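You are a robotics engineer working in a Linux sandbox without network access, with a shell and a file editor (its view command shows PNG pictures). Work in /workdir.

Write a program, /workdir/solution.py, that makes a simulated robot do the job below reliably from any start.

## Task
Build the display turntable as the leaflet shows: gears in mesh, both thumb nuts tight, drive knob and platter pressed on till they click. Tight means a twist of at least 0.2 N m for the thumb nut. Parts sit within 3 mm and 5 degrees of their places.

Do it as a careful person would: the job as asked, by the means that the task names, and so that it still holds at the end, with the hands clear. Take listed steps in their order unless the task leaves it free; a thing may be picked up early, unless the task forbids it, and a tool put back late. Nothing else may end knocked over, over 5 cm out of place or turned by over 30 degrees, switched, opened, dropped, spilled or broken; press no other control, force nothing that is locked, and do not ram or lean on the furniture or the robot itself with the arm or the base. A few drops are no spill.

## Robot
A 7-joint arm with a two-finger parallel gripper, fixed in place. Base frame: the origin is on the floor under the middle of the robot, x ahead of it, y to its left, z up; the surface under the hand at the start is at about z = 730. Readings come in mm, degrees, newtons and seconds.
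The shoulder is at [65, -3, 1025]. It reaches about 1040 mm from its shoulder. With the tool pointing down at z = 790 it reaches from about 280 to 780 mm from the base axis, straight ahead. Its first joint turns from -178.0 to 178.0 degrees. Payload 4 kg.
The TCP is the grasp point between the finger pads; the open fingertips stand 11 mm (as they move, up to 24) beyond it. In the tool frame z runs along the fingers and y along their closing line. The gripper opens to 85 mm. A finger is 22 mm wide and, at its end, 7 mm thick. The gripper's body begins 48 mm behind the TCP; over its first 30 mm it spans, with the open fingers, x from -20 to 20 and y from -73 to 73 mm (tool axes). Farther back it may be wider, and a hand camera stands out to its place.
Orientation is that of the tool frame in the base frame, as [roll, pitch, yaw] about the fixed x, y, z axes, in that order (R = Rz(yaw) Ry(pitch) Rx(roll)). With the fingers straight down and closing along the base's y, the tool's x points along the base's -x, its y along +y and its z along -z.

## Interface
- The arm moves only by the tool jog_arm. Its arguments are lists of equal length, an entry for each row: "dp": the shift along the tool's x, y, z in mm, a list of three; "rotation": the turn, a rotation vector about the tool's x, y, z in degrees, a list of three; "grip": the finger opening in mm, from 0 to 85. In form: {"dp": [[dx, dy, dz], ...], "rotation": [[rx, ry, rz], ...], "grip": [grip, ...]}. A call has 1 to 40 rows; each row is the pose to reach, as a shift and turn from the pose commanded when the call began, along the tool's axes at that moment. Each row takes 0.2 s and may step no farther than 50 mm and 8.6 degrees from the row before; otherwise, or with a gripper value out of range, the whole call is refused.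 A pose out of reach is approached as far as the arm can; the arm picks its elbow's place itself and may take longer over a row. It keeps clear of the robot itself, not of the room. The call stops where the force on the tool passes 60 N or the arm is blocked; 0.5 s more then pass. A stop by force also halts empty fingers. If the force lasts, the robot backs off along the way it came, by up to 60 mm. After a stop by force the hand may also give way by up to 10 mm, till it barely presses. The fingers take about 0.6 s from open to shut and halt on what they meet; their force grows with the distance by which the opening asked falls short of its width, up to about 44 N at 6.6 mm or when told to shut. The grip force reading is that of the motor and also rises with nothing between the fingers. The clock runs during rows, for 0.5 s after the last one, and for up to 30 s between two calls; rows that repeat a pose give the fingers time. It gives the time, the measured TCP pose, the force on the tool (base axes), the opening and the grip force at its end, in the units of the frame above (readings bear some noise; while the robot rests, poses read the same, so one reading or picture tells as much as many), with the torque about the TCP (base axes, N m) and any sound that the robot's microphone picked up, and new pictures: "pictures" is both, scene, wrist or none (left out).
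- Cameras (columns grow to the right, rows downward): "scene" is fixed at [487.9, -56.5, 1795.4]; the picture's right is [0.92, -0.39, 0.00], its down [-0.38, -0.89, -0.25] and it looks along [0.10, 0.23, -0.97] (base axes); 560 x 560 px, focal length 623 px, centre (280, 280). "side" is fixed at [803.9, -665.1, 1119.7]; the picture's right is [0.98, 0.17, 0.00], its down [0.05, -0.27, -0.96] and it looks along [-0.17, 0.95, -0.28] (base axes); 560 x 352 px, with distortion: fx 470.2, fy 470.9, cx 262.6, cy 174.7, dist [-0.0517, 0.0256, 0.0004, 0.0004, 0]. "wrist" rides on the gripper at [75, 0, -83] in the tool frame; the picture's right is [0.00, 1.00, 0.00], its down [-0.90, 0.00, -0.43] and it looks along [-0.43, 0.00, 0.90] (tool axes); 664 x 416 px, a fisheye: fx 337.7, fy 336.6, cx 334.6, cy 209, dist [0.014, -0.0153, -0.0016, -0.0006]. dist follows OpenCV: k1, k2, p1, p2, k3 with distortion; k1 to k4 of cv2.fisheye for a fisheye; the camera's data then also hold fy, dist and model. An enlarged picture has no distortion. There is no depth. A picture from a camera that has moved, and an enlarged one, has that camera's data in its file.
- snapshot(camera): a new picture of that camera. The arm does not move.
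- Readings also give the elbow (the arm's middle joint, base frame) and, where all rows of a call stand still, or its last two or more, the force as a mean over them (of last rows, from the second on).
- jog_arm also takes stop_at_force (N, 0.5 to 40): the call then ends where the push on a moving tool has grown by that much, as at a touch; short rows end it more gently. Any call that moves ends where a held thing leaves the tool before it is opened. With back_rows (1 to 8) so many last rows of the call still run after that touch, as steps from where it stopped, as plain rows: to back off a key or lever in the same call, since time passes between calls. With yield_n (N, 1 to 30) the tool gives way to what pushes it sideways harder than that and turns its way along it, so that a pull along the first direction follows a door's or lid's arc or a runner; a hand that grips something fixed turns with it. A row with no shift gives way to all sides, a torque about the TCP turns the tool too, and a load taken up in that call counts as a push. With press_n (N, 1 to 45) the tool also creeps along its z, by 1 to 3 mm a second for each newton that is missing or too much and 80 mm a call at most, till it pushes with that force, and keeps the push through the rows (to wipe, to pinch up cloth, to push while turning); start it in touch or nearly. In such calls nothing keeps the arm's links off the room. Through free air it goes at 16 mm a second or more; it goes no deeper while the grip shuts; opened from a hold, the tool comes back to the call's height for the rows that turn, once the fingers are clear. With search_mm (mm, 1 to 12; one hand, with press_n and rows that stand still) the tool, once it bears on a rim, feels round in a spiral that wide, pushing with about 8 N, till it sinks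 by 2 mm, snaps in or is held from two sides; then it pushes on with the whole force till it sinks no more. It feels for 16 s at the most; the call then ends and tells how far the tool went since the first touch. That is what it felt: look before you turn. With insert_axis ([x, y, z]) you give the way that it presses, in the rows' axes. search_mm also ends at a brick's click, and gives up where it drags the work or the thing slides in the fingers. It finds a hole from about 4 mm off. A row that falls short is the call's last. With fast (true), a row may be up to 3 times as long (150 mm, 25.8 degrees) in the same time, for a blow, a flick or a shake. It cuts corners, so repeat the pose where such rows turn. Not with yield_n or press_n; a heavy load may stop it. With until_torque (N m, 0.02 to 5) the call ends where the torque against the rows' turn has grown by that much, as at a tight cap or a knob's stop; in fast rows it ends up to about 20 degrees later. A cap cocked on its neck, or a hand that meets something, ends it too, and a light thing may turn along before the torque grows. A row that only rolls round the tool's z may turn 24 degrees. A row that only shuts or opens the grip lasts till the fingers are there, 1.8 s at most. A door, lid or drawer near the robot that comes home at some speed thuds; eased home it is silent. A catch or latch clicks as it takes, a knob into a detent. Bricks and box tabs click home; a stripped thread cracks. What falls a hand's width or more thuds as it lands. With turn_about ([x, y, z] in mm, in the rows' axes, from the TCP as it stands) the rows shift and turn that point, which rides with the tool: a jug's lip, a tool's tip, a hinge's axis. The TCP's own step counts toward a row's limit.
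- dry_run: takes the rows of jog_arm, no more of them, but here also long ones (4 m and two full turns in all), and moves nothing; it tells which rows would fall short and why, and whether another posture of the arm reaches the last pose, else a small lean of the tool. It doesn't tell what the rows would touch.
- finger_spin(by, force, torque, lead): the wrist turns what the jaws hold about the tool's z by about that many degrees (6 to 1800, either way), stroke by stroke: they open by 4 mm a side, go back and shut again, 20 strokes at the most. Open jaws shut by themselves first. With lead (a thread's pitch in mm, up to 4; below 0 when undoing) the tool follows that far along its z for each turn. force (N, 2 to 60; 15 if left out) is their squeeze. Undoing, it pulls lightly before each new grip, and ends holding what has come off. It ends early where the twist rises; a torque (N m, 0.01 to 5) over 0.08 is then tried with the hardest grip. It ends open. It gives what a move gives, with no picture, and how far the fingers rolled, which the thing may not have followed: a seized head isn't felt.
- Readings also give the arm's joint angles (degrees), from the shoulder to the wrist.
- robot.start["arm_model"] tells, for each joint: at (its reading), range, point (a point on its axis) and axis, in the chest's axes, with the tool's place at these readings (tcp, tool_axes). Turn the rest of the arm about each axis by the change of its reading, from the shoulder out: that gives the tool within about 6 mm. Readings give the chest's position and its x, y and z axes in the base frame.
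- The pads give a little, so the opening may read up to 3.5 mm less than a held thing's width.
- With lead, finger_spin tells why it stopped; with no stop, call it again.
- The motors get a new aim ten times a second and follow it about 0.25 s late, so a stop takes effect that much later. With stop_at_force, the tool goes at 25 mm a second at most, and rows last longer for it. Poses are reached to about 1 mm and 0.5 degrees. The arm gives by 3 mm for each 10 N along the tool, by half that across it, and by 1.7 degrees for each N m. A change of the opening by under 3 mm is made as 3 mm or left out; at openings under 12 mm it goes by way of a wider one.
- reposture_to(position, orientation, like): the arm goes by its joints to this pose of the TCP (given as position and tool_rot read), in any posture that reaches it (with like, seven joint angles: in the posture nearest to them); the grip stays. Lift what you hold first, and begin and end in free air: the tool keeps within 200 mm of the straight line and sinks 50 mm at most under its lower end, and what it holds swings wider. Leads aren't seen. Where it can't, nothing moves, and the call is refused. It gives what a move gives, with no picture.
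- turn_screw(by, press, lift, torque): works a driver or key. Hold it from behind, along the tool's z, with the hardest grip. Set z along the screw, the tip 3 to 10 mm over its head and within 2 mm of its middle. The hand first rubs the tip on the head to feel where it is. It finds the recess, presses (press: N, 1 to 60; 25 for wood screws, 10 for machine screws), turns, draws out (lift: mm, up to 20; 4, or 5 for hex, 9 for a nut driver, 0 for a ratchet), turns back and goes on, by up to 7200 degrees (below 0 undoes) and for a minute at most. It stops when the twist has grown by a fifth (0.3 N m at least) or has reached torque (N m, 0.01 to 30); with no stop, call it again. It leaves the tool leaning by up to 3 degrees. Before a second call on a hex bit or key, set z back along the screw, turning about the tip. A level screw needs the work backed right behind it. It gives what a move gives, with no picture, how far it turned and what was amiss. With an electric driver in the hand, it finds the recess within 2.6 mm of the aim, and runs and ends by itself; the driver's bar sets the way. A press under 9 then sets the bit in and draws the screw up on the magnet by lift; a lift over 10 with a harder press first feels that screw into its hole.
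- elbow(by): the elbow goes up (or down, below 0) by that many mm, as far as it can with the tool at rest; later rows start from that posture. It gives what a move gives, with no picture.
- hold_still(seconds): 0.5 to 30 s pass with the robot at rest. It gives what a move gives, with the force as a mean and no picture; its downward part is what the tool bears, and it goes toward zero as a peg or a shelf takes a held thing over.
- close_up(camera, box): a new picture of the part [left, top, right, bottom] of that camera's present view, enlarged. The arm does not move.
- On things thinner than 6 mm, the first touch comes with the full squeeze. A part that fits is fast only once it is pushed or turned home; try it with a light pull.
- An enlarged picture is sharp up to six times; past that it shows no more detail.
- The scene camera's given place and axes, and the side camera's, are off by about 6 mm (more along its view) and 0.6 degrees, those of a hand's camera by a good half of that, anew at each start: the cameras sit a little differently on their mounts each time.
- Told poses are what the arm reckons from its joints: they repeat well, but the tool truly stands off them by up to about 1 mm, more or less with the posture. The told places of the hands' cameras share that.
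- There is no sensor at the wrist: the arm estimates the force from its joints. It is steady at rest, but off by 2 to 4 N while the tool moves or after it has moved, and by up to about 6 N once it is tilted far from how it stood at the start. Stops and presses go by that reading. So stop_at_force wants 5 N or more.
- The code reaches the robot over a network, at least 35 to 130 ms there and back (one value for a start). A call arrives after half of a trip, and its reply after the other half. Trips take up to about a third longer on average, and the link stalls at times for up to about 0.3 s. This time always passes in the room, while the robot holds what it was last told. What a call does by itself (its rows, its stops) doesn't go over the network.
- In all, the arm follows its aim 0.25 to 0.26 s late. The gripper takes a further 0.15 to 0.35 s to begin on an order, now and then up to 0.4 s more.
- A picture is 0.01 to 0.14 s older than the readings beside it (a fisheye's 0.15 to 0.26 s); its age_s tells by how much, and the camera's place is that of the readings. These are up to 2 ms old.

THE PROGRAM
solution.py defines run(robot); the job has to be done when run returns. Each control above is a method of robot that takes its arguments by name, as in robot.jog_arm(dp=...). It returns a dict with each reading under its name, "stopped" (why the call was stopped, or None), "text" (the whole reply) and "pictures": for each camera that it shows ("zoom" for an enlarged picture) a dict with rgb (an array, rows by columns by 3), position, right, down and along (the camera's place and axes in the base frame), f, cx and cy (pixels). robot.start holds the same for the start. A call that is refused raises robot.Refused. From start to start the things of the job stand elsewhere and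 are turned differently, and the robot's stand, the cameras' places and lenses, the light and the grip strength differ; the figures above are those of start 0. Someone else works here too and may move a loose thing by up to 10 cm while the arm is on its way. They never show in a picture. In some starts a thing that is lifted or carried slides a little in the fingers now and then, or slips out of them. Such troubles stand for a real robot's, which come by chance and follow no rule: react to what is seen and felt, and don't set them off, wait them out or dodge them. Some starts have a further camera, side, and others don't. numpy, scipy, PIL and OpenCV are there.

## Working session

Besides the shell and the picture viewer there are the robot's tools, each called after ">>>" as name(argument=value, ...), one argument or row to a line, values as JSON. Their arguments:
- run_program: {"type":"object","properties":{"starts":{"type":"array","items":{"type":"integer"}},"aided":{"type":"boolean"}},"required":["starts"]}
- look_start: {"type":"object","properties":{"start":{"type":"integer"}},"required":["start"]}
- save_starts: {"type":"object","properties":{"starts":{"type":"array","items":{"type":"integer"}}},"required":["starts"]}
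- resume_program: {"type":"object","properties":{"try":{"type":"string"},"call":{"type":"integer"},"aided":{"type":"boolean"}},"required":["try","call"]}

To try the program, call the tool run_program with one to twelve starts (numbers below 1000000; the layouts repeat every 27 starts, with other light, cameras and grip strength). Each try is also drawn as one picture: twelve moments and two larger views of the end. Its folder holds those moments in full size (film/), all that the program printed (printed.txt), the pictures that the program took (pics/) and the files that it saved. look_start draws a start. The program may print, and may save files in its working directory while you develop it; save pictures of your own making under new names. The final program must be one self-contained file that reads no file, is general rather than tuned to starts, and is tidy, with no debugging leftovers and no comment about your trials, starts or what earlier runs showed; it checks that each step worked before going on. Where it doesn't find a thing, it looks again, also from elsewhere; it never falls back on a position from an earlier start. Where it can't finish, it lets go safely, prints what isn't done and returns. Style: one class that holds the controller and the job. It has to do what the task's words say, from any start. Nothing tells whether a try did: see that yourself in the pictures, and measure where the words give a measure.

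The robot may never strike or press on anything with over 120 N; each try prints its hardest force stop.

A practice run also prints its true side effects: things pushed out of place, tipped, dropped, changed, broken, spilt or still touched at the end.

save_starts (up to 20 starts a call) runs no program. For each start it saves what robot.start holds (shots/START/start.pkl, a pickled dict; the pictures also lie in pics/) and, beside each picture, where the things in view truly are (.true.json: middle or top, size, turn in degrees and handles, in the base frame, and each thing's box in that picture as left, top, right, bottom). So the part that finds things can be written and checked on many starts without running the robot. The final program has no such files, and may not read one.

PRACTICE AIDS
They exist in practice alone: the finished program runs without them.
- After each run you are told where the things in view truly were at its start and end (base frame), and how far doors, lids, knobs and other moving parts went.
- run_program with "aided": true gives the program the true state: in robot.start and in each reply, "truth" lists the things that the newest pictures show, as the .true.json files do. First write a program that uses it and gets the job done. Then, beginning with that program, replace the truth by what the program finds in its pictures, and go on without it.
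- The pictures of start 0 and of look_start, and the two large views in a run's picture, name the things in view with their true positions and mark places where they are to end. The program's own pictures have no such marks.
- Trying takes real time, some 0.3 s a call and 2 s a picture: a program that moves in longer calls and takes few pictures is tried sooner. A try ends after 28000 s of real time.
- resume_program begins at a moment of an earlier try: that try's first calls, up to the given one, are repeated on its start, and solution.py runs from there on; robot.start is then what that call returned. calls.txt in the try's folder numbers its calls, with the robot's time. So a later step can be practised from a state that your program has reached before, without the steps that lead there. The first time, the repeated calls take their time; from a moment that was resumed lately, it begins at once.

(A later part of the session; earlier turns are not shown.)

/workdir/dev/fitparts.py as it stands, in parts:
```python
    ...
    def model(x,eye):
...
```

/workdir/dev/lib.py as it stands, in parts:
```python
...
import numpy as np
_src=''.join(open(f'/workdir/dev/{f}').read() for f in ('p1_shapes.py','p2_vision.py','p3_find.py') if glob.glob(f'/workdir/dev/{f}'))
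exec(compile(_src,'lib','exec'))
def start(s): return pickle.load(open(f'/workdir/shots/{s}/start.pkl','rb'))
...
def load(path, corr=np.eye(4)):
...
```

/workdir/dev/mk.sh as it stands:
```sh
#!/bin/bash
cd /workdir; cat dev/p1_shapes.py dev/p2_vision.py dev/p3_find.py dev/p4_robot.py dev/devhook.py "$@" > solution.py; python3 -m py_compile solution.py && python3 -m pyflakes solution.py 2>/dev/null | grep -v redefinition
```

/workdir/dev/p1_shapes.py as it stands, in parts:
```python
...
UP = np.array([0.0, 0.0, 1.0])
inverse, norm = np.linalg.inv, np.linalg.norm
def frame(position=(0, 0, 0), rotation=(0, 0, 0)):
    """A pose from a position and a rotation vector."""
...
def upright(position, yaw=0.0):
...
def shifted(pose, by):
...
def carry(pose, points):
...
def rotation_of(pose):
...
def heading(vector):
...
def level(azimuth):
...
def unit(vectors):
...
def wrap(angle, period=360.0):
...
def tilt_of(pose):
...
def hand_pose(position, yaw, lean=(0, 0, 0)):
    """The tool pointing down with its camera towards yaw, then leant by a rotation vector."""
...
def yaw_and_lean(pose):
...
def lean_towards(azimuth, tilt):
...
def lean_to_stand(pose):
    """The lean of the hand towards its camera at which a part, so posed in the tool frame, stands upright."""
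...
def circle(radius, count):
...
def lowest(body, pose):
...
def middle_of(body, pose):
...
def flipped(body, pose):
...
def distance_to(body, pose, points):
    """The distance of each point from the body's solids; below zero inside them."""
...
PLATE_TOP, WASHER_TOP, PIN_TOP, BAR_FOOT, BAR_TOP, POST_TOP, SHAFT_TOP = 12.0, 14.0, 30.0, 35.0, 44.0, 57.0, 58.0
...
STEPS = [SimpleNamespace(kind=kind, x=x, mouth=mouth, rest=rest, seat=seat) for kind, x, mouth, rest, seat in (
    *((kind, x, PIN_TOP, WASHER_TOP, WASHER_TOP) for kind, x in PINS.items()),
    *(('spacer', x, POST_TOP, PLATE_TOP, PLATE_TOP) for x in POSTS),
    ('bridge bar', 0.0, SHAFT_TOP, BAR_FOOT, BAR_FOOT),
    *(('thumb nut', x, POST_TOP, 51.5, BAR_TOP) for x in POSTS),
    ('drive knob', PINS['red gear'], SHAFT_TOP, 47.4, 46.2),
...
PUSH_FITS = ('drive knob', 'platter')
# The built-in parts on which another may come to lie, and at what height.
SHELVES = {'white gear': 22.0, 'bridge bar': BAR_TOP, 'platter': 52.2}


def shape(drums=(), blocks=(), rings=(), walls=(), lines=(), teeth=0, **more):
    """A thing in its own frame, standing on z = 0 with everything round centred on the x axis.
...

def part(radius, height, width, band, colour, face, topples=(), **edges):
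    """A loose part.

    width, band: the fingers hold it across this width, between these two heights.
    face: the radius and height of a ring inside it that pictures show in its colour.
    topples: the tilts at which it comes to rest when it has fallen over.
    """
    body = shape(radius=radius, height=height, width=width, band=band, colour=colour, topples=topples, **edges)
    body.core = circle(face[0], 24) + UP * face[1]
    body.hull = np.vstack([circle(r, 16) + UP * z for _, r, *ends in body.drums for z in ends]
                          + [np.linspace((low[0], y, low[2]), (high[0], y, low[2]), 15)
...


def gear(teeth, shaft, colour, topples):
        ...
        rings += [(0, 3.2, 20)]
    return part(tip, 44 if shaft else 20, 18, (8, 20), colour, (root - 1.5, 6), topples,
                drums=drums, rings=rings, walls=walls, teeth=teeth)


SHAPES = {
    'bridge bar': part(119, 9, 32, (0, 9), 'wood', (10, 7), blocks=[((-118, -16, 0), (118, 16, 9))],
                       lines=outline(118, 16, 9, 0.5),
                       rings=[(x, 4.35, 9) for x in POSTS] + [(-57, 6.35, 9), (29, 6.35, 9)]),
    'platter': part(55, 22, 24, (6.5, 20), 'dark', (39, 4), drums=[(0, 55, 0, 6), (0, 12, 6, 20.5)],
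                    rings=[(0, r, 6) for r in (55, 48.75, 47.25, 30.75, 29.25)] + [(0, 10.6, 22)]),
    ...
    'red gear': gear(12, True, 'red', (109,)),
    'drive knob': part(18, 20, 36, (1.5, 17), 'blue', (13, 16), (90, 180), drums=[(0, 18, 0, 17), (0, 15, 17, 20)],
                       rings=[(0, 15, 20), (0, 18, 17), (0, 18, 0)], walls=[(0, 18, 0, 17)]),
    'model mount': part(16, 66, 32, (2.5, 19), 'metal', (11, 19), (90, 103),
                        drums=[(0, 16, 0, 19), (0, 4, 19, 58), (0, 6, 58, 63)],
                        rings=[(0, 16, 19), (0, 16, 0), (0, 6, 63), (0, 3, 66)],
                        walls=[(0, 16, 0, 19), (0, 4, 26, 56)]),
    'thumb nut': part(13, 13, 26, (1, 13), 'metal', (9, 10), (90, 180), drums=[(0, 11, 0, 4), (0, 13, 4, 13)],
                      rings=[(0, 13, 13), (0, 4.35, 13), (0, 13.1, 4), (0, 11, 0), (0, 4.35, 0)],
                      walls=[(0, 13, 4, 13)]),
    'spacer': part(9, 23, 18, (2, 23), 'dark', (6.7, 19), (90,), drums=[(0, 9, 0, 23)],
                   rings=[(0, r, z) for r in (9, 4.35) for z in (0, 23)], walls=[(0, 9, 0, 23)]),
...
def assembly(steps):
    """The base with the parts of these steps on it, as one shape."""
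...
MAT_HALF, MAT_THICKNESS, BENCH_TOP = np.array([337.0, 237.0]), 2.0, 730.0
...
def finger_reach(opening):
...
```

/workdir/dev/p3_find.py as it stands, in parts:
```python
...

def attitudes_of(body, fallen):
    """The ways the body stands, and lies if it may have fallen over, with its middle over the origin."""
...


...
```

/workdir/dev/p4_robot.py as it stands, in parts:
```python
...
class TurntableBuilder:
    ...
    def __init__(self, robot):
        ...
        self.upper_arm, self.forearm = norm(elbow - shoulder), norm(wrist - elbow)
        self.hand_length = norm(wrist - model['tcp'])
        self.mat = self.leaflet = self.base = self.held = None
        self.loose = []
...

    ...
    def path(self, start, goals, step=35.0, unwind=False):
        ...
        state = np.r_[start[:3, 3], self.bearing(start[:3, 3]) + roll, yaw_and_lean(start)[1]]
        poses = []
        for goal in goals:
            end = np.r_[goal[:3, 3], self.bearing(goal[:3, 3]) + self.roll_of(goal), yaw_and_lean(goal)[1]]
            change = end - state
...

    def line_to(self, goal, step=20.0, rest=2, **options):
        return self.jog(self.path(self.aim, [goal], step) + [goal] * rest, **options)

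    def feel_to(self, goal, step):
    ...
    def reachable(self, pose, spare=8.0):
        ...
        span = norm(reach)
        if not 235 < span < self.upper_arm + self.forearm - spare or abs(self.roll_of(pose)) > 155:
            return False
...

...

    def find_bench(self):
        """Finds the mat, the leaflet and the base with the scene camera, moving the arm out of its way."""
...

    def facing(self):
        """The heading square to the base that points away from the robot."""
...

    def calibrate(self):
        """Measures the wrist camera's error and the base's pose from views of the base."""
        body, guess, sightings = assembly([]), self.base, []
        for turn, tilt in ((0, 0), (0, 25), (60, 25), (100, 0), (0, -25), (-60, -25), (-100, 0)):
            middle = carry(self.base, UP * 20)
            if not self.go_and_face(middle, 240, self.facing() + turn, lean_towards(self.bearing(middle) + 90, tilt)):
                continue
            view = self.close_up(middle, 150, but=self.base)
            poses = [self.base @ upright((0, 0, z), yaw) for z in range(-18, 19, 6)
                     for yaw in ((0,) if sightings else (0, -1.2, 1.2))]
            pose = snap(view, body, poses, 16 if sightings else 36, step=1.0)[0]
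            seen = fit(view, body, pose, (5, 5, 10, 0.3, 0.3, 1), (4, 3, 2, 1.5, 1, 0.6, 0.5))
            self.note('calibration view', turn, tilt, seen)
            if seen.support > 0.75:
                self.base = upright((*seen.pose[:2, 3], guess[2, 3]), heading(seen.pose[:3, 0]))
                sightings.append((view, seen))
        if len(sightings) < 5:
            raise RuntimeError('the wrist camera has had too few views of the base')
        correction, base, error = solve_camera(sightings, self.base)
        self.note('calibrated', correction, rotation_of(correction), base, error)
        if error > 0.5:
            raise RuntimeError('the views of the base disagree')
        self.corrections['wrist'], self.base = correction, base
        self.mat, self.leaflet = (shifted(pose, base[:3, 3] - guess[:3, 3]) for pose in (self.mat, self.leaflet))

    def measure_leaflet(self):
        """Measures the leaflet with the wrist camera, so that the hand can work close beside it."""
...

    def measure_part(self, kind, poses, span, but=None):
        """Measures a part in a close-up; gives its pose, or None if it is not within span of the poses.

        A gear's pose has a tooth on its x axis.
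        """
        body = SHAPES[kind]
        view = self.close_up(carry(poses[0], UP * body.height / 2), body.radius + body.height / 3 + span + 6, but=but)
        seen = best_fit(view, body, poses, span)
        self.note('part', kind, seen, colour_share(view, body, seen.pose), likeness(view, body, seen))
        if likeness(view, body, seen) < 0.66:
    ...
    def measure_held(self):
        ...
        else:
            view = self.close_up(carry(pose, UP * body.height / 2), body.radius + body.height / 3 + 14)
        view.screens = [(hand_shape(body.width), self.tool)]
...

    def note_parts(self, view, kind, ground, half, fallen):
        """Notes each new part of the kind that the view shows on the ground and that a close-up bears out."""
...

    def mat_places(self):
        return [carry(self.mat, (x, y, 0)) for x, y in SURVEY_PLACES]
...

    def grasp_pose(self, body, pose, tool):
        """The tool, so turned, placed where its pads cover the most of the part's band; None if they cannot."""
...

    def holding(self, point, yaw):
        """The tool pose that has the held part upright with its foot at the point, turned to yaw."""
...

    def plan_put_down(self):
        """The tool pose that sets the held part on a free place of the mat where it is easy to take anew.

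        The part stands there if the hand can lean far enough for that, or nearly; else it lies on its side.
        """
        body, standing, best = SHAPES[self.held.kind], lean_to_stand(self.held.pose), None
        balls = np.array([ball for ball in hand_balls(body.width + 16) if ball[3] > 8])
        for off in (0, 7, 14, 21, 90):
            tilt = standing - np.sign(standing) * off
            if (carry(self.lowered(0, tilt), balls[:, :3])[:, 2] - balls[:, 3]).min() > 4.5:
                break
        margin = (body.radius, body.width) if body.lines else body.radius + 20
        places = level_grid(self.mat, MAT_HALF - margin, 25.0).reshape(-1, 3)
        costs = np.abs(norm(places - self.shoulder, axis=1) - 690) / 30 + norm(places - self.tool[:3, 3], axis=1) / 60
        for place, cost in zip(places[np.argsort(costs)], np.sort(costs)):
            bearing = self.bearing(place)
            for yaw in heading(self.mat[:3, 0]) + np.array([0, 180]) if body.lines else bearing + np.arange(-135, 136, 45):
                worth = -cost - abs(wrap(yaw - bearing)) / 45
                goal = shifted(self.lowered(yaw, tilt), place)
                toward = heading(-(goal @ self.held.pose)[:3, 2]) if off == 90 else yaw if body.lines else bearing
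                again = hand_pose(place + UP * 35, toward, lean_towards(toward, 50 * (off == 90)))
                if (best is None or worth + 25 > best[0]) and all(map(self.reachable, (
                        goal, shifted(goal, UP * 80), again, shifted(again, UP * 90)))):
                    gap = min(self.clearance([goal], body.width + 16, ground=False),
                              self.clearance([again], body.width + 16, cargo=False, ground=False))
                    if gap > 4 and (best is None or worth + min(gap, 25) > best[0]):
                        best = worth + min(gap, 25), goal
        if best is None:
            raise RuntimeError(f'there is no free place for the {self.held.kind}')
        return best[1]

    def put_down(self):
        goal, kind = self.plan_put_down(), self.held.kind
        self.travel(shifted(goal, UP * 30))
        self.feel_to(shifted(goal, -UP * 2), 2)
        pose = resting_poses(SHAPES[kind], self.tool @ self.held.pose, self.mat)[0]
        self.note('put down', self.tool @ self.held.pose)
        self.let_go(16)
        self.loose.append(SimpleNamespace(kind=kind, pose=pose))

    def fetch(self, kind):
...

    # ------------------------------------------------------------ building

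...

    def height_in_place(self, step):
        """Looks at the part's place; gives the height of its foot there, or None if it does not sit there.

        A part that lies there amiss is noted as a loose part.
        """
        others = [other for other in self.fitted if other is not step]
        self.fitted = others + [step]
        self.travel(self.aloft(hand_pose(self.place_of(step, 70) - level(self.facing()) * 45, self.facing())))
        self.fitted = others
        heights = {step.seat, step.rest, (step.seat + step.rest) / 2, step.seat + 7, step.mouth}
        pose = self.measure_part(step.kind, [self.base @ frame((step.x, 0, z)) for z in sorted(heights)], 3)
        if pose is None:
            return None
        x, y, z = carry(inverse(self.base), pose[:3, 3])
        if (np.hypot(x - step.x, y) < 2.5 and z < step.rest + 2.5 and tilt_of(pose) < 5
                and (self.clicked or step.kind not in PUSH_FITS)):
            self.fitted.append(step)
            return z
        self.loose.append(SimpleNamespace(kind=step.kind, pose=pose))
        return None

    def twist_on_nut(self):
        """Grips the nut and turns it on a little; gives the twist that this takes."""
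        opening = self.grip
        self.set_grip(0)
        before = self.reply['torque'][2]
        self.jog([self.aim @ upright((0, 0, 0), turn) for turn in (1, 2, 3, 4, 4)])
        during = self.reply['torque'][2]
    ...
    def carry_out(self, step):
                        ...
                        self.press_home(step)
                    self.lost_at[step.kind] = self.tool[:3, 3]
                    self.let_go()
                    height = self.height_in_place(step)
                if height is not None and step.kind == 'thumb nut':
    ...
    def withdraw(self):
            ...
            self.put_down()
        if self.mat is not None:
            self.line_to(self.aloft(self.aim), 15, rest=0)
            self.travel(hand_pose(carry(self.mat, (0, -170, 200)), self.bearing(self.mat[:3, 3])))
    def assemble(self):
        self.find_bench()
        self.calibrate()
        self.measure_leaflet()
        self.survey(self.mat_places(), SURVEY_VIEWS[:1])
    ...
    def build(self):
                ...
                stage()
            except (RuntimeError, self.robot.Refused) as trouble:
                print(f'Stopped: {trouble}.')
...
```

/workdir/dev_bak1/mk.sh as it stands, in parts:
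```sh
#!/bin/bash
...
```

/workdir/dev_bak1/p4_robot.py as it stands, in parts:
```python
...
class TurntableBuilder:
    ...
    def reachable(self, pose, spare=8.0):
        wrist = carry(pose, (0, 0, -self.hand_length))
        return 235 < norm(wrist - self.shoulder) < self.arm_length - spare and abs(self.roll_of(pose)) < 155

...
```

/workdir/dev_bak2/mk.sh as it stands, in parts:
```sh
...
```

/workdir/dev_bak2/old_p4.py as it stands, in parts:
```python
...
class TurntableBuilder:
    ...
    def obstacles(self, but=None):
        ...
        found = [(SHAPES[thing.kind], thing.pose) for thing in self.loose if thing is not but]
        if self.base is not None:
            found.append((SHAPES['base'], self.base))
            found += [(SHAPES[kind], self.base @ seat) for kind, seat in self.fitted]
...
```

View /tmp/m.png

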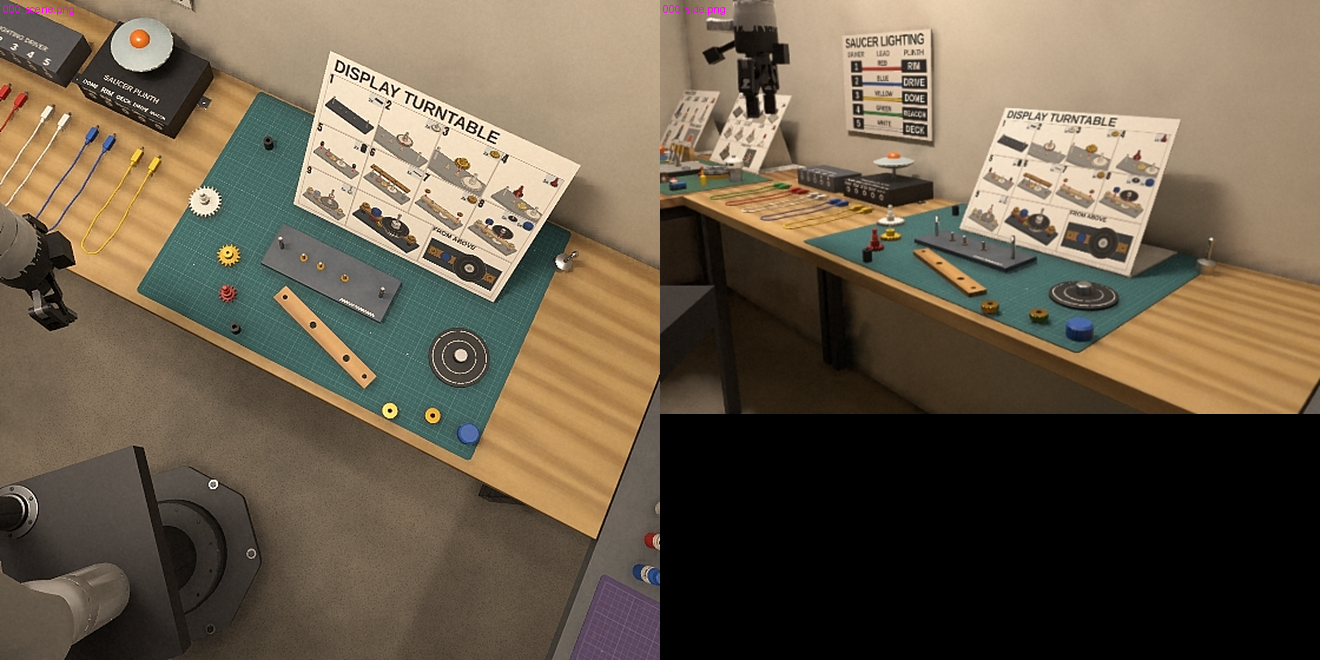

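```bash
cd /workdir && rm -rf dev_bak3 && cp -r dev dev_bak3 && python3 - <<'E'
import re
def sub(path, old, new, count=1):
    s=open(path).read(); assert s.count(old)>=1, (path, old[:60]); assert count!=1 or s.count(old)==1, (path, old[:60], s.count(old))
    open(path,'w').write(s.replace(old,new))
p1='dev/p1_shapes.py'
sub(p1,'''def part(radius, height, width, band, colour, face, topples=(), **edges):
    """A loose part.

    width, band: the fingers hold it across this width, between these two heights.
    face: the radius and height of a ring inside it that pictures show in its colour.
    topples: the tilts at which it comes to rest when it has fallen over.
    """
    body = shape(radius=radius, height=height, width=width, band=band, colour=colour, topples=topples, **edges)
''','''def part(radius, height, grips, colour, face, topples=(), **edges):
    """A loose part.

    grips: each a width and two heights between which the fingers can hold it; it is built in by the first.
    face: the radius and height of a ring inside it that pictures show in its colour.
    topples: the tilts at which it comes to rest when it has fallen over.
    """
    body = shape(radius=radius, height=height, grips=grips, width=grips[0][0], colour=colour, topples=topples, **edges)
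''')
sub(p1,"""    return part(tip, 44 if shaft else 20, 18, (8, 20), colour, (root - 1.5, 6), topples,
""","""    return part(tip, 44 if shaft else 20, [(18, 8, 20), (2 * tip, 0, 7)], colour, (root - 1.5, 6), topples,
""")
sub(p1,"part(119, 9, 32, (0, 9), ","part(119, 9, [(32, 0, 9)], ")
sub(p1,"part(55, 22, 24, (6.5, 20), ","part(55, 22, [(24, 6.5, 20)], ")
sub(p1,"part(18, 20, 36, (1.5, 17), 'blue', (13, 16), (90, 180), drums=[(0, 18, 0, 17), (0, 15, 17, 20)],\n","part(18, 20, [(36, 1.5, 17)], 'blue', (13, 16), (90, 180), drums=[(0, 18, 0, 17), (0, 15, 17, 20)],\n")
sub(p1,"part(16, 66, 32, (2.5, 19), ","part(16, 66, [(32, 2.5, 19), (8, 28, 56)], ")
sub(p1,"drums=[(0, 16, 0, 19), (0, 4, 19, 58), (0, 6, 58, 63)],","drums=[(0, 16, 0, 19), (0, 8, 19, 24), (0, 4, 24, 58), (0, 6, 58, 63)],")
sub(p1,"part(13, 13, 26, (1, 13), ","part(13, 13, [(26, 1, 13)], ")
sub(p1,"part(9, 23, 18, (2, 23), ","part(9, 23, [(18, 2, 23)], ")
sub(p1,'''# The built-in parts on which another may come to lie, and at what height.
SHELVES = {'white gear': 22.0, 'bridge bar': BAR_TOP, 'platter': 52.2}
''','')
E
grep -n "band\|\.width" dev/p4_robot.py dev/p3_find.py dev/p2_vision.py | cut -c1-150; cat dev/t7.py; python3 - <<'E'
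import sys; sys.path.insert(0,'dev')
from lib import *
st=start(18); m=st['arm_model']
for k in m: print(k, np.round(m[k],2).tolist() if not isinstance(m[k],str) else m[k])
E
```

```text
dev/p4_robot.py:58:        if self.held is not None and self.reply['opening'] < SHAPES[self.held.kind].width - 6:
dev/p4_robot.py:351:        view.screens = [(hand_shape(body.width), self.tool)]
dev/p4_robot.py:427:        """The tool, so turned, placed where its pads cover the most of the part's band; None if they cannot."""
dev/p4_robot.py:428:        tip, gap, axis = finger_reach(body.width), body.width / 2 + 8, pose[:3, 2]
dev/p4_robot.py:429:        band = carry(pose, np.outer(np.linspace(*body.band, 25), UP))
dev/p4_robot.py:431:        origins = band[12] - carry(tool, offsets)
dev/p4_robot.py:434:        if body.radius > body.width / 2 or tool[:3, 2] @ axis < 0:
dev/p4_robot.py:435:            free &= (origins - band[0]) @ axis + (corners @ axis).min() > 1.7
dev/p4_robot.py:436:        on_pad = offsets[:, None] + carry(inverse(tool), band - band[12])
dev/p4_robot.py:439:        return shifted(tool, origins[best]) if cover[best] * np.ptp(body.band) > 4 else None
dev/p4_robot.py:473:                gap = self.clearance([grasp, near, above], body.width + spare, but=thing)
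dev/p4_robot.py:477:                                           opening=body.width + spare, gap=gap)
dev/p4_robot.py:516:        if not -4.5 < self.reply['opening'] - body.width < 2.5:
dev/p4_robot.py:536:        width = SHAPES[self.held.kind].width
dev/p4_robot.py:554:        balls = np.array([ball for ball in hand_balls(body.width + 16) if ball[3] > 8])
dev/p4_robot.py:559:        margin = (body.radius, body.width) if body.lines else body.radius + 20
dev/p4_robot.py:571:                    gap = min(self.clearance([goal], body.width + 16, ground=False),
dev/p4_robot.py:572:                              self.clearance([again], body.width + 16, cargo=False, ground=False))
dev/p4_robot.py:621:                merit = min(self.clearance(poses, body.width + 9, cargo=False), 6) - abs(turn) / 40
dev/p4_robot.py:716:        width = SHAPES[step.kind].width
import pickle,numpy as np,os,sys
os.chdir('/tmp')
exec(open('/workdir/solution.py').read())
class R: start=pickle.load(open('/workdir/shots/3/start.pkl','rb'))
b=TurntableBuilder(R())
import re
L=open('/workdir/runs/015_start3/log.txt').read()
num=r'\((\S+) (\S+) (\S+) \| yaw (\S+) tip'
def P(m): v=[float(x) for x in m]; return upright(v[:3],v[3])
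mat=P(re.search(r'bench '+num,L).groups()); guess=P(re.findall(r'find base scene <'+num,L)[-1]); b.base=upright((595.33,404.65,731.9),-36.24)
b.mat=shifted(mat,(b.base-guess)[:3,3]*(1,1,0)); b.leaflet=P(re.search(r'leaflet <'+num,L).groups())
b.fitted=STEPS[:7]; step=STEPS[7]
for tip in ((-1.39,0.24),(-0.6,-0.58),(0,0)):
    pose=frame((-0.43,-0.18,27.45),(180,0,0))@upright((0,0,0),-66)
    pose[:3,:3]=(frame(rotation=swing(-UP,-unit(np.array([np.radians(tip[0]),np.radians(tip[1]),1]))))@pose)[:3,:3]
    b.held=SimpleNamespace(kind='thumb nut',pose=pose)
    print(tip)
    for turn in range(-105,106,15):
        yaw=b.part_yaw(b.facing()+turn)
        poses=[b.holding(b.place_of(step,z),yaw) for z in (step.seat,step.mouth+20)]
        hover=shifted(poses[1],-level(b.facing()+turn)*55)
        print('  ',turn,[int(norm(b.reach_to(p))) for p in poses+[hover]],round(b.clearance(poses,35,cargo=False),1),round(b.clearance([hover],24),1))
at [68.58, 19.66, -4.83, 89.41, 1.76, 70.94, 106.3]
range [[-175.0, 175.0], [-126.0, 126.0], [-175.0, 175.0], [2.0, 145.0], [-175.0, 175.0], [-117.0, 117.0], [-175.0, 175.0]]
point [[60.0, 0.0, -128.4], [65.0, -2.0, 0.0], [96.8, 61.6, 198.1], [116.5, 129.4, 396.4], [165.8, 320.3, 328.7], [193.8, 416.5, 294.3], [193.8, 416.7, 126.8]]
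axis [[0.0, 0.0, 1.0], [-0.93, 0.37, 0.0], [-0.12, -0.31, -0.94], [-0.96, 0.29, 0.03], [-0.27, -0.91, 0.33], [-0.96, 0.28, -0.0], [-0.0, -0.0, 1.0]]Traceback (most recent call last):
  File "<stdin>", line 4, in <module>
    return _wrapfunc(a, 'round', decimals=decimals, out=out)
    return _wrapit(obj, method, *args, **kwds)
    result = getattr(arr, method)(*args, **kwds)
numpy._core._exceptions._UFuncOutputCastingError: Cannot cast ufunc 'multiply' output from dtype('float64') to dtype('bool') with casting rule 'same_kind'
```

```bash
cd /workdir && cat > dev/ed.py <<'E'
def sub(path, old, new):
    s=open(path).read(); assert s.count(old)==1, (path, old[:70], s.count(old))
    open(path,'w').write(s.replace(old,new))
def between(path, start, end, new):
    s=open(path).read(); assert s.count(start)==1, (start, s.count(start)); a=s.index(start); b=s.index(end,a+1)
    open(path,'w').write(s[:a]+new+s[b:])
p1,p2,p3,p4=['/workdir/dev/'+f for f in ('p1_shapes.py','p2_vision.py','p3_find.py','p4_robot.py')]
E
python3 - <<'E'
import sys; sys.path.insert(0,'dev')
from ed import *
sub(p4,"self.reply['opening'] < SHAPES[self.held.kind].width - 6:","self.reply['opening'] < self.held.width - 6:")

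between(p4,"    def find_bench(self):","    def facing(self):",'''    def get_bearings(self):
        """Finds the mat, the leaflet and the base; if need be with the arm out of the scene camera's way."""
        camera = self.lenses['scene']
        sight = np.array(camera['along'])
        ahead = self.bearing(camera['position'] + sight * (BENCH_TOP - camera['position'][2]) / sight[2])
        side = 1 if self.bearing(self.tool[:3, 3]) > ahead else -1
        for aside in (None, 60 * side, -60 * side, 0):
            if aside is not None:
                self.stand_aside(ahead + aside)
            if aside == 0:
                self.line_to(hand_pose(self.aim[:3, 3] + UP * 120, ahead, lean_towards(ahead, 45)), unwind=True)
            if self.find_bench('wrist' if aside == 0 else 'scene') and self.calibrate():
                return
        raise LookupError('the mat, the leaflet and the base are not to be made out')

    def find_bench(self, camera):
        """Tells whether the camera shows the mat, the leaflet and the base."""
        self.leaflet = self.base = None
        view = self.snapshot(camera)
        self.mat = find_mat(view, BENCH_TOP + MAT_THICKNESS)
        if self.mat is None:
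            return False
        leaflet = find_leaflet(view, self.mat @ frame((0, 40, 0)), 90)
        self.note('bench', self.mat, leaflet)
        self.leaflet = leaflet.pose
        return leaflet.support > 0.4 and self.find_base(camera, self.mat, MAT_HALF)

    def find_base(self, camera, ground, half):
        """Looks for the base within half (x, y) of the ground pose; tells whether it is there."""
        body, wide = assembly(self.fitted), self.snapshot(camera, self.base)
        places = (pose for _, pose in spot(wide, body, ground, half)
                  if in_sight(wide, carry(pose, body.core)).mean() > 0.6)
        for pose in islice(places, 4):
            view = self.close_up(carry(pose, UP * 20), 150, camera, self.base)
            seen = fit_base(view, body, pose, 10, (-2.5, -1.2, 0, 1.2, 2.5, 177.5, 178.8, 180, 181.2, 182.5))
            self.note('find base', camera, seen)
            if seen.support > (0.5 if self.fitted else 0.7):
                self.base = upright((*seen.pose[:2, 3], ground[2, 3]), heading(seen.pose[:3, 0]))
                return True
        return False

''')
between(p4,"    def calibrate(self):","    def measure_leaflet(self):",'''    def calibrate(self):
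        """Measures the wrist camera's error and the base's pose from views of the base; tells whether they agree."""
        body, guess, sightings, misses = assembly([]), self.base, [], 0
        for turn, tilt in ((0, 0), (0, 25), (60, 25), (100, 0), (0, -25), (-60, -25), (-100, 0)):
            middle = carry(self.base, UP * 20)
            if misses < 2 and self.go_and_face(middle, 240, self.facing() + turn,
                                               lean_towards(self.bearing(middle) + 90, tilt)):
                view = self.close_up(middle, 150, but=self.base)
                seen = fit_base(view, body, self.base, *((16, (0,)) if sightings else (36, (0, -1.2, 1.2))))
                self.note('calibration view', turn, tilt, seen)
                misses += seen.support < 0.75
                if seen.support >= 0.75:
                    self.base = upright((*seen.pose[:2, 3], guess[2, 3]), heading(seen.pose[:3, 0]))
                    sightings.append((view, seen))
        if len(sightings) < 4:
            return False
        correction, base, error = solve_camera(sightings, self.base)
        self.note('calibrated', correction, rotation_of(correction), base, error)
        if error < 0.5:
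            self.corrections['wrist'], self.base = correction, base
            self.mat, self.leaflet = (shifted(pose, base[:3, 3] - guess[:3, 3]) for pose in (self.mat, self.leaflet))
        return error < 0.5

''')
sub(p3,'''def attitudes_of(body, fallen):''','''def fit_base(view, body, guess, span, yaws):
    """The base's fit within span of the guess, turned by any of the yaws; the camera's height may be off."""
    poses = [guess @ upright((0, 0, z), yaw) for z in range(-18, 19, 6) for yaw in yaws]
    pose = snap(view, body, poses, span, step=1.0)[0]
    return fit(view, body, pose, (5, 5, 10, 0.3, 0.3, 1), (3, 2, 1.5, 1, 0.6, 0.5))


def attitudes_of(body, fallen):''')
sub(p3,'''    poses = []
    for pose in snap(view, body, rough, span, across, span / 8)[:8]:
''','''    unlike, poses = [], []
    for pose in snap(view, body, rough, span, across, span / 8):
        if all(pose[:3, 2] @ other[:3, 2] < (0.85 if body.topples else 0.99) for other in unlike):
            unlike.append(pose)
    for pose in unlike[:8]:
''')
sub(p4,"""    def line_to(self, goal, step=20.0, rest=2, **options):
        return self.jog(self.path(self.aim, [goal], step) + [goal] * rest, **options)
""","""    def line_to(self, goal, step=20.0, rest=2, unwind=False, **options):
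        return self.jog(self.path(self.aim, [goal], step, unwind) + [goal] * rest, **options)
""")
sub(p4,'''    def measure_part(self, kind, poses, span, but=None):
        """Measures a part in a close-up; gives its pose, or None if it is not within span of the poses.

        A gear's pose has a tooth on its x axis.
        """
        body = SHAPES[kind]
        view = self.close_up(carry(poses[0], UP * body.height / 2), body.radius + body.height / 3 + span + 6, but=but)
        seen = best_fit(view, body, poses, span)
''','''    def measure_part(self, kind, poses, span, but=None, anyhow=False):
        """Measures a part in a close-up; gives its pose, or None if it is not within span of the poses.

        With anyhow, every other attitude is tried as well. A gear's pose has a tooth on its x axis.
        """
        body = SHAPES[kind]
        view = self.close_up(middle_of(body, poses[0]), body.radius + body.height / 3 + span + 6, but=but)
        seen = best_fit(view, body, poses, span)
        if anyhow:
            seen = best_fit(view, body, [seen.pose] + tumbled_poses(view, body, poses[0], span), 2)
''')
sub(p4,"view = self.close_up(carry(pose, UP * body.height / 2), body.radius + body.height / 3 + 14)","view = self.close_up(middle_of(body, pose), body.radius + body.height / 3 + 14)")
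sub(p4,"view.screens = [(hand_shape(body.width), self.tool)]","view.screens = [(hand_shape(self.held.width), self.tool)]")

between(p4,"    def note_parts(self","    def mat_places(self):",'''    def is_at_rest(self, body, pose):
        """Tells whether the part, so posed, bears on the mat or on something known."""
        hull = carry(pose, body.hull)
        gaps = [distance_to(*obstacle, hull).min() for obstacle in self.obstacles()]
        return self.is_vacant(body, pose) and -6 < min(*gaps, hull[:, 2].min() - self.mat[2, 3]) < 4

    def likely_places(self, view, body, grounds, fallen=False):
        """The free places on the grounds, each a pose and a reach, that look most like the part."""
        found = [each for ground in grounds for each in spot(view, body, *ground, fallen)]
        pixels = []
        for _, pose in sorted(found, key=lambda each: -each[0]):
            pixel = project(view, middle_of(body, pose))
            if (all(norm(pixel - other) > 12 for other in pixels)
                    and colour_share(view, body, pose) > 0.4 and self.is_vacant(body, pose)):
                pixels.append(pixel)
                yield pose

    def note_standing(self, view, kind, ground):
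        """Notes each new part of the kind that the view shows on the ground and that a close-up bears out."""
        body = SHAPES[kind]
        for rank, pose in enumerate(islice(self.likely_places(view, body, [ground]), 4)):
            seen = best_fit(view, body, resting_poses(body, pose, self.mat), 5)
            if likeness(view, body, seen) < (0.35 if self.missing(kind) and body.teeth and not rank else 0.55):
                continue
            self.note('candidate', kind, seen, likeness(view, body, seen))
            poses = [seen.pose] + resting_poses(body, seen.pose, self.mat)
            pose = self.measure_part(kind, poses + [flipped(body, seen.pose)] * (180 in body.topples), 4)
            if pose is None or not self.is_vacant(body, pose):
                continue
            if not self.missing(kind):
                self.forget(min((thing for thing in self.loose if thing.kind == kind),
                                key=lambda thing: norm(thing.pose[:3, 3] - pose[:3, 3])))
            self.loose.append(SimpleNamespace(kind=kind, pose=pose))
            if not self.missing(kind):
                return

    def note_fallen(self, view, kind, ground):
        """Notes a part of the kind that lies anyhow, also on top of things, if views from two sides agree on it."""
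        body, (centre, half) = SHAPES[kind], ground
        grounds = [ground, (shifted(centre, UP * PLATE_TOP), half)]
        if norm((centre - self.base)[:2, 3]) < 250:
            grounds += [(self.base @ frame(UP * z), (135, 65)) for z in (26, 46)]
        poses = [self.measure_part(kind, [pose], 14, anyhow=True)
                 for pose in islice(self.likely_places(view, body, grounds, True), 4)]
        for pose, turn in product([pose for pose in poses if pose is not None], (60, -60)):
            middle = middle_of(body, pose)
            if self.go_and_face(middle, 190, self.bearing(middle) + turn, lean_towards(self.bearing(middle) + turn, 10)):
                again = self.measure_part(kind, [pose], 10, anyhow=True)
                if again is not None and norm(middle_of(body, again) - middle) < 12 and self.is_at_rest(body, again):
                    self.loose.append(SimpleNamespace(kind=kind, pose=again))
                    return

    def look_around(self, centre, half, kinds, dropped=None):
        """Looks for parts of these kinds within half of the centre; the dropped kind may lie anyhow."""
        view = self.snapshot()
        ground = upright((*centre[:2], self.mat[2, 3]), heading(self.mat[:3, 0])), (half, half)
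        for kind in kinds:
            self.note_standing(view, kind, ground)
        if dropped and self.missing(dropped):
            self.note_fallen(view, dropped, ground)

    def forget(self, thing):
        self.loose = [other for other in self.loose if other is not thing]

    def lose(self, thing):
        """Gives up what was known of the part, but for where to begin looking for it."""
        self.forget(thing)
        self.lost_at[thing.kind] = thing.pose[:3, 3]

    def survey(self, places, views, dropped=None):
        """Looks at one place after another till no part is missing, or none of the dropped kind."""
        for distance, turn in views:
            for place in sorted(places, key=lambda place: norm(place - self.tool[:3, 3])):
                kinds = [kind for kind in SHAPES if self.missing(kind)]
                if not kinds or dropped and dropped not in kinds:
                    return
                if self.go_and_face(place, distance, self.bearing(place) + turn):
                    self.look_around(place, 220, kinds, dropped)

''')

between(p4,"    def grasp_pose(self","    def holding(self",'''    def grasp_pose(self, body, option):
        """The tool, so turned, placed where its pads cover the most of the grip; None if they cannot."""
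        width, *ends = option.grip
        tip, middle = finger_reach(width), carry(option.pose, UP * np.mean(ends))
        axis = option.pose[:3, 2] @ option.tool[:3, :3]
        offsets = np.array(list(product(np.arange(-14.0, 14.5), [0], tip + np.arange(-20, 6, 0.25))))
        origins = middle - carry(option.tool, offsets)
        corners = carry(option.tool, list(product((-11, 11), (-width / 2 - 15, width / 2 + 15), (tip, tip - 35))))
        free = origins[:, 2] + corners[:, 2].min() > max(self.mat[2, 3], lowest(body, option.pose)) + 1.5
        ledges = [(radius, z) for _, radius, *zs in body.drums if radius > width / 2 + 0.5 for z in zs]
        for radius, z in ledges + [(width, ends[0])] * (option.slant == 0):
            chord = np.linspace(-1, 1, 11) * np.sqrt(radius ** 2 - width ** 2 / 4)
            points = offsets[:, None] + axis * (z - np.mean(ends)) + np.outer(chord, np.cross((0, 1, 0), axis))
            free &= ~((np.abs(points[..., 0]) < 12.7) & (points[..., 2] < tip + 1.7)).any(axis=1)
        band = offsets[:, None] + np.outer(np.linspace(*ends, 25) - np.mean(ends), axis)
        cover = ((np.abs(band[..., 0]) < 10) & (band[..., 2] < tip - 2 * abs(axis[0]))).mean(axis=1) * free
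        best = np.argmax(cover - 0.002 * norm(offsets - (0, 0, tip - 10), axis=1))
        return shifted(option.tool, origins[best]) if cover[best] * np.ptp(ends) > 4 else None

    def grasp_options(self, thing, keep):
        """The ways to close the fingers square to the part's axis, at any slant to it; the handiest first."""
        body, bearing, options = SHAPES[thing.kind], self.bearing(thing.pose[:3, 3]), []
        angles = np.array([(0, 0), (180, 0)] if body.lines else list(product(
            range(0, 360, 15), [slant for slant in range(-176, 181, 4) if abs(slant) != 4])))
        for pose in [thing.pose] + [flipped(body, thing.pose)] * (thing.kind == 'spacer'):
            axis = pose[:3, 2]
            closing = pose[:3, 1] if body.lines else unit(np.cross(axis, level(bearing) if abs(axis[2]) > 0.9 else UP))
            turns = (Rotation.from_matrix(np.column_stack([np.cross(closing, axis), closing, axis]))
                     * Rotation.from_euler('ZY', angles * (1, -1), degrees=True))
            tools = turns.as_matrix() * (1, -1, -1)
            yaws = 2 * np.degrees(np.arctan2(*turns.as_quat()[:, 2:].T))
            rises, slants = np.degrees(np.arcsin(np.clip(tools[:, 2], -1, 1))), angles[:, 1]
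            costs = ((np.abs(slants) + np.abs(rises[:, 1])) / 6 + 4 * (slants != 0) + 3 * (rises[:, 0] < -10)
                     + np.abs(wrap(yaws - bearing)) / 60)
            if keep is not None:
                costs += np.degrees(Rotation.from_matrix(keep.tool[:3, :3].T @ tools).magnitude()) / 15
            spans = norm(middle_of(body, pose) - tools[..., 2] * self.hand_length - self.shoulder, axis=1)
            for i in np.flatnonzero((rises[:, 2] < -10) & (rises[:, 0] > -47) & (spans < self.arm_length + 25)):
                tool = np.eye(4)
                tool[:3, :3] = tools[i]
                options += [SimpleNamespace(cost=costs[i] + 5 * rank, pose=pose, tool=tool, slant=slants[i], grip=grip)
                            for rank, grip in enumerate(body.grips)]
        return sorted(options, key=lambda option: option.cost)

    def plan_grasp(self, thing, keep=None):
        """The best free grasp, near the one to keep; along the part's axis if there is room. None if there is none."""
        body, best = SHAPES[thing.kind], None
        for option in self.grasp_options(thing, keep):
            if best is not None and option.cost > best.cost:
                break
            grasp, lean = self.grasp_pose(body, option), norm(yaw_and_lean(option.tool)[1])
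            if grasp is None:
                continue
            near = shifted(grasp, 32 * (UP if tilt_of(option.pose) < 25 else -grasp[:3, 2]))
            above = shifted(grasp, UP * (80 - lean / 3) - grasp[:3, 2] * lean * 0.7)
            for spare in (16, 9) if self.reachable(grasp) and self.reachable(above) else ():
                opening = option.grip[0] + spare
                gap = self.clearance([grasp, near, above], opening, but=thing)
                cost = option.cost + 0.3 * max(0, 16 - gap) + 2 * max(0, 6 - gap) + (16 - spare) / 5
                if gap > 1.5 and (best is None or cost < best.cost):
                    best = SimpleNamespace(**{**vars(option), 'cost': cost}, grasp=grasp, near=near, above=above,
                                           opening=opening, gap=gap)
        return best

    def choose(self, kind):
        """The part to take next and its grasp: one of the kind, or else a neighbour that is in its way."""
        if self.missing(kind):
            self.search(kind)
        things = sorted((thing for thing in self.loose if thing.kind == kind),
                        key=lambda thing: norm(thing.pose[:3, 3] - self.shoulder))
        if not things:
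            raise LookupError(f'the {kind} is not to be found')

        def gap_to(other):
            return distance_to(SHAPES[other.kind], other.pose, carry(things[0].pose, SHAPES[kind].hull)).min()

        for thing in things + sorted((each for each in self.loose if each.kind != kind and gap_to(each) < 40), key=gap_to):
            plan = self.plan_grasp(thing)
            if plan is not None:
                return thing, plan
        self.lose(things[0])
        raise RuntimeError(f'there is no free grasp on the {kind}')

    def approach(self, thing, plan):
        """Takes the hand over the part and looks at it and its neighbours anew; gives the grasp, if there is one."""
        self.note('plan', thing.kind, thing.pose, plan.grasp, plan.slant, plan.gap, plan.opening)
        self.travel(plan.above, plan.opening)
        poses = [thing.pose] + resting_poses(SHAPES[thing.kind], thing.pose, self.mat)
        pose = self.measure_part(thing.kind, poses, 12, thing)
        if pose is None:
            self.lose(thing)
        else:
            thing.pose = pose
        self.look_around(thing.pose[:3, 3], 130,
                         [kind for kind in SHAPES if any(step.kind == kind for step in STEPS[len(self.done):])])
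        return self.plan_grasp(thing, plan) if any(other is thing for other in self.loose) else None

    def pick(self, thing, plan):
        """Picks up the part; from the base it pulls no harder than a loose part needs."""
        kind, width = thing.kind, plan.grip[0]
        if norm(rotation_of(inverse(self.aim) @ plan.above)) > 8:
            self.travel(plan.above)
        self.line_to(plan.near, rest=0, grip=plan.opening)
        if not self.feel_to(plan.grasp, 4):
            if norm((self.tool - plan.grasp)[:3, 3]) > 3:
                raise RuntimeError(f'the fingers have met something at the {kind}')
            self.line_to(shifted(self.aim, UP))
        self.set_grip(0)
        if not -4.5 < self.reply['opening'] - width < 2.5:
            self.set_grip(plan.opening)
            raise RuntimeError(f'the fingers have not closed on the {kind}')
        self.held = SimpleNamespace(kind=kind, width=width, pose=inverse(self.tool) @ plan.pose)
        self.held.pose = shifted(self.held.pose, -carry(self.held.pose, UP * np.mean(plan.grip[1:])) * (0, 1, 0))
        self.forget(thing)
        start, lifted = self.aim, shifted(self.aim, UP * 25)
        guard = {'stop_at_force': 9} if lowest(SHAPES[kind], plan.pose) > self.mat[2, 3] + 8 else {}
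        if not self.jog(self.path(start, [lifted], 8) + self.path(lifted, [plan.above]) + [plan.above] * 2, **guard):
            self.line_to(start, 5)
            self.let_go()
            raise RuntimeError(f'the {kind} is stuck')
        self.measure_held()

''')
sub(p4,'''        width = SHAPES[self.held.kind].width
        self.line_to(self.tool, rest=1)
        self.held = None
''','''        width, self.lost_at[self.held.kind] = self.held.width, self.tool[:3, 3]
        self.line_to(self.tool, rest=1)
        self.held = None
''')
sub(p4,'''                    self.lost_at[step.kind] = self.tool[:3, 3]
                    self.let_go()
''','''                    self.let_go()
''')
between(p4,"    def plan_put_down(self):","    # ------------------------------------------------------------ building",'''    def plan_put_down(self):
        """The tool pose that sets the held part on a free place of the mat where it is easy to take anew.

        The part stands there if the hand can lean so far that it rights itself; else it lies on its side.
        """
        body, standing, opening = SHAPES[self.held.kind], lean_to_stand(self.held.pose), self.held.width + 16
        balls = np.array([ball for ball in hand_balls(opening) if ball[3] > 8])
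        for off in (*np.arange(0, body.rights_from, 7), *body.topples[:1]):
            tilt = standing - np.sign(standing) * off
            if (carry(self.lowered(0, tilt), balls[:, :3])[:, 2] - balls[:, 3]).min() > 4.5:
                break
        lying, best = off > body.rights_from, None
        margin = (body.radius, body.width) if body.lines else body.radius + 20
        places = level_grid(self.mat, MAT_HALF - margin, 25.0).reshape(-1, 3)
        costs = np.abs(norm(places - self.shoulder, axis=1) - 690) / 30 + norm(places - self.tool[:3, 3], axis=1) / 60
        for place, cost in zip(places[np.argsort(costs)], np.sort(costs)):
            bearing = self.bearing(place)
            for yaw in heading(self.mat[:3, 0]) + np.array([0, 180]) if body.lines else bearing + np.arange(-135, 136, 45):
                worth = -cost - abs(wrap(yaw - bearing)) / 45
                if best is not None and worth + 25 < best[0]:
                    continue
                goal = shifted(self.lowered(yaw, tilt), place)
                toward = heading(-(goal @ self.held.pose)[:3, 2]) if lying else yaw if body.lines else bearing
                again = hand_pose(place + UP * 35, toward, lean_towards(toward, 50 * lying))
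                if all(map(self.reachable, (goal, shifted(goal, UP * 80), again, shifted(again, UP * 90)))):
                    gap = min(self.clearance([goal], opening, ground=False),
                              self.clearance([again], body.width + 16, cargo=False, ground=False))
                    if gap > 4 and (best is None or worth + min(gap, 25) > best[0]):
                        best = worth + min(gap, 25), goal
        if best is None:
            raise RuntimeError(f'there is no free place for the {self.held.kind}')
        return best[1]

    def put_down(self):
        goal, kind, body = self.plan_put_down(), self.held.kind, SHAPES[self.held.kind]
        self.travel(shifted(goal, UP * 30))
        self.feel_to(shifted(goal, -UP * 2), 2)
        pose = self.tool @ self.held.pose
        self.note('put down', pose)
        if tilt_of(pose) < body.rights_from + 5:
            pose = upright((*pose[:2, 3], self.mat[2, 3]), heading(pose[:3, 0]))
        self.let_go(16)
        self.loose.append(SimpleNamespace(kind=kind, pose=pose))

    def fetch(self, kind):
        """Ends with a part of the kind square in the fingers; one that had to be taken otherwise is taken anew."""
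        for _ in range(8):
            if self.held is not None:
                self.put_down()
            thing, plan = self.choose(kind)
            plan = self.approach(thing, plan)
            if plan is not None:
                self.pick(thing, plan)
                if (thing.kind == kind and self.held.width == SHAPES[kind].width
                        and tilt_of(frame(rotation=(180, 0, 0)) @ self.held.pose) < 6):
                    return
        raise RuntimeError(f'the {kind} does not come to sit square in the fingers')

''')
sub(p1,"""    body.core = circle(face[0], 24) + UP * face[1]
""","""    body.rights_from = 0.6 * np.degrees(np.arctan2(radius, min(height / 2, 13)))
    body.core = circle(face[0], 24) + UP * face[1]
""")
between(p4,"    def height_in_place(self, step):","    def twist_on_nut(self):",'''    def height_in_place(self, step):
        """Looks at the part's place, if need be from more sides; gives the height of its foot if it sits there.

        A part that lies there amiss is noted as a loose part.
        """
        others, place, amiss = [other for other in self.fitted if other is not step], self.place_of(step, step.seat), []
        self.loose = [thing for thing in self.loose if thing.kind != step.kind or norm((thing.pose[:3, 3] - place)[:2]) > 9]
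        heights = sorted({step.seat, step.rest, (step.seat + step.rest) / 2, step.seat + 7, step.mouth})
        for turn in (0, 60):
            self.fitted = others + [step]
            try:
                if not turn or not self.go_and_face(place, 200, self.facing() + turn):
                    self.travel(self.aloft(hand_pose(self.place_of(step, 70) - level(self.facing()) * 45, self.facing())))
            finally:
                self.fitted = others
            pose = self.measure_part(step.kind, [self.base @ frame((step.x, 0, z)) for z in heights], 3)
            if pose is not None:
                x, y, z = carry(inverse(self.base), pose[:3, 3])
                if (np.hypot(x - step.x, y) < 2.5 and z < step.rest + 2.5 and tilt_of(pose) < 10
                        and (self.clicked or step.kind not in PUSH_FITS)):
                    self.fitted.append(step)
                    return z
                amiss = [SimpleNamespace(kind=step.kind, pose=pose)]
        self.loose += amiss
        return None

''')
sub(p4,"        self.find_bench()\n        self.calibrate()\n","        self.get_bearings()\n")
sub(p4,"except (RuntimeError, self.robot.Refused) as trouble:","except (RuntimeError, LookupError, self.robot.Refused) as trouble:")
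sub(p4,"        self.hand_length = norm(wrist - model['tcp'])\n","        self.arm_length, self.hand_length = self.upper_arm + self.forearm, norm(wrist - model['tcp'])\n")
s=open(p4).read().replace("self.upper_arm + self.forearm - ","self.arm_length - "); open(p4,'w').write(s)
sub(p4,"        if self.mat is not None:\n            self.line_to(self.aloft(self.aim), 15, rest=0)","        if self.base is not None:\n            self.line_to(self.aloft(self.aim), 15, rest=0)")
E
dev/mk.sh; cat > dev/t10.py <<'E'
"""offline: plan every pick of every saved layout from the truth"""
import pickle,numpy as np,os,sys,time,json,glob
os.chdir('/tmp')
exec(open('/workdir/solution.py').read())
def truth(s):
    T={}
    for f in glob.glob(f'/workdir/shots/{s}/pics/000_*.true.json'):
        for t in json.load(open(f))['things']: T[(t['name'],tuple(t['centre']))]=t
    return list(T.values())
def world(s):
    class R: start=pickle.load(open(f'/workdir/shots/{s}/start.pkl','rb')); n=0
    b=TurntableBuilder(R()); T=truth(s)
    v=make_view(R.start['pictures']['scene'],np.eye(4)); b.mat=find_mat(v,732)
    if b.mat is None: return None
    b.leaflet=find_leaflet(v,b.mat@frame((0,40,0)),90).pose
    for t in T:
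        if t['name']=='turntable base': b.base=upright((*t['centre'][:2],732),t['yaw'])
        if t['name']=='leaflet': b.leaflet=upright((*t['centre'][:2],732),t['yaw'])@frame((0,-67,0))
        if t['name'] in SHAPES: b.loose.append(SimpleNamespace(kind=t['name'],pose=upright((*t['centre'][:2],732),t['yaw'])))
    return b
if __name__=='__main__':
  for s in map(int,sys.argv[1:]):
    b=world(s)
    if b is None or b.base is None: print(s,'skip'); continue
    out=[]
    for step in STEPS:
        things=sorted((t for t in b.loose if t.kind==step.kind),key=lambda t:norm(t.pose[:3,3]-b.shoulder))
        if not things: continue
        t0=time.time(); p=b.plan_grasp(things[0]); dt=time.time()-t0
        if p is None: out.append(f'{step.kind}: NONE {dt:.1f}s')
        elif p.slant or p.gap<8 or dt>0.5: out.append(f'{step.kind}: s{p.slant} w{p.grip[0]} roll{b.roll_of(p.grasp):.0f} gap{p.gap:.0f} span{norm(b.reach_to(p.grasp)):.0f} {dt:.1f}s')
        b.forget(things[0]); b.fitted.append(step)
    print(s,'; '.join(out))
E
python3 dev/t10.py $(seq 0 19)
```

```text
Traceback (most recent call last):
  File "/workdir/dev/t10.py", line 29, in <module>
    t0=time.time(); p=b.plan_grasp(things[0]); dt=time.time()-t0
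                      ~~~~~~~~~~~~^^^^^^^^^^^
  File "<string>", line 1184, in plan_grasp
  File "<string>", line 1144, in grasp_pose
TypeError: can't multiply sequence by non-int of type 'numpy.bool'
```

```bash
cd /workdir && python3 - <<'E'
import sys; sys.path.insert(0,'dev')
from ed import *
sub(p4,"ledges + [(width, ends[0])] * (option.slant == 0):","ledges + ([] if option.slant else [(width, ends[0])]):")
E
dev/mk.sh; python3 dev/t10.py $(seq 0 19)
```

```text
0 drive knob: s8 w36 roll0 gap39 span684 0.1s; platter: s24 w24 roll0 gap38 span703 0.0s
1 yellow gear: s12 w18 roll0 gap34 span703 0.0s; thumb nut: s8 w26 roll15 gap19 span704 0.1s
2 
3 red gear: s16 w18 roll0 gap16 span707 0.1s; platter: s12 w24 roll0 gap42 span716 0.0s; model mount: s48 w32 roll45 gap12 span723 0.2s
4 thumb nut: s36 w26 roll60 gap16 span568 1.0s
5 thumb nut: s8 w26 roll0 gap38 span701 0.1s; model mount: s56 w32 roll46 gap15 span724 0.2s
6 yellow gear: s16 w18 roll0 gap19 span712 0.1s; drive knob: s8 w36 roll0 gap29 span682 0.1s; model mount: s36 w32 roll0 gap30 span722 0.0s
7 white gear: s16 w18 roll0 gap26 span709 0.1s; bridge bar: s0 w32 roll-81 gap7 span534 0.0s; platter: s8 w24 roll0 gap43 span696 0.1s
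8 red gear: s36 w18 roll-45 gap17 span723 0.2s; thumb nut: s36 w26 roll45 gap9 span725 0.2s; model mount: s8 w32 roll0 gap39 span689 0.1s
9 model mount: s12 w32 roll0 gap32 span700 0.0s
10 red gear: s8 w18 roll30 gap15 span694 0.2s; bridge bar: s0 w32 roll-69 gap4 span480 0.0s
11 drive knob: s28 w36 roll-15 gap13 span721 0.0s; model mount: s28 w32 roll45 gap23 span723 0.1s
12 
13 spacer: s8 w18 roll0 gap38 span680 0.1s
14 drive knob: s28 w36 roll45 gap22 span720 0.1s; platter: s8 w24 roll0 gap43 span676 0.1s
15 platter: s24 w24 roll0 gap38 span710 0.0s
16 spacer: s44 w18 roll-61 gap16 span701 0.4s; platter: s12 w24 roll0 gap42 span700 0.0s; model mount: s40 w32 roll30 gap11 span719 0.1s
17 drive knob: s8 w36 roll0 gap28 span705 0.1s; platter: s12 w24 roll0 gap42 span708 0.0s
18 spacer: s28 w18 roll0 gap26 span710 0.0s; platter: s8 w24 roll0 gap43 span680 0.1s; model mount: s60 w8 roll15 gap5 span726 0.2s
19 yellow gear: s8 w18 roll0 gap42 span680 0.1s; thumb nut: s56 w26 roll30 gap4 span621 0.6s; model mount: s48 w32 roll30 gap10 span698 0.2s
```

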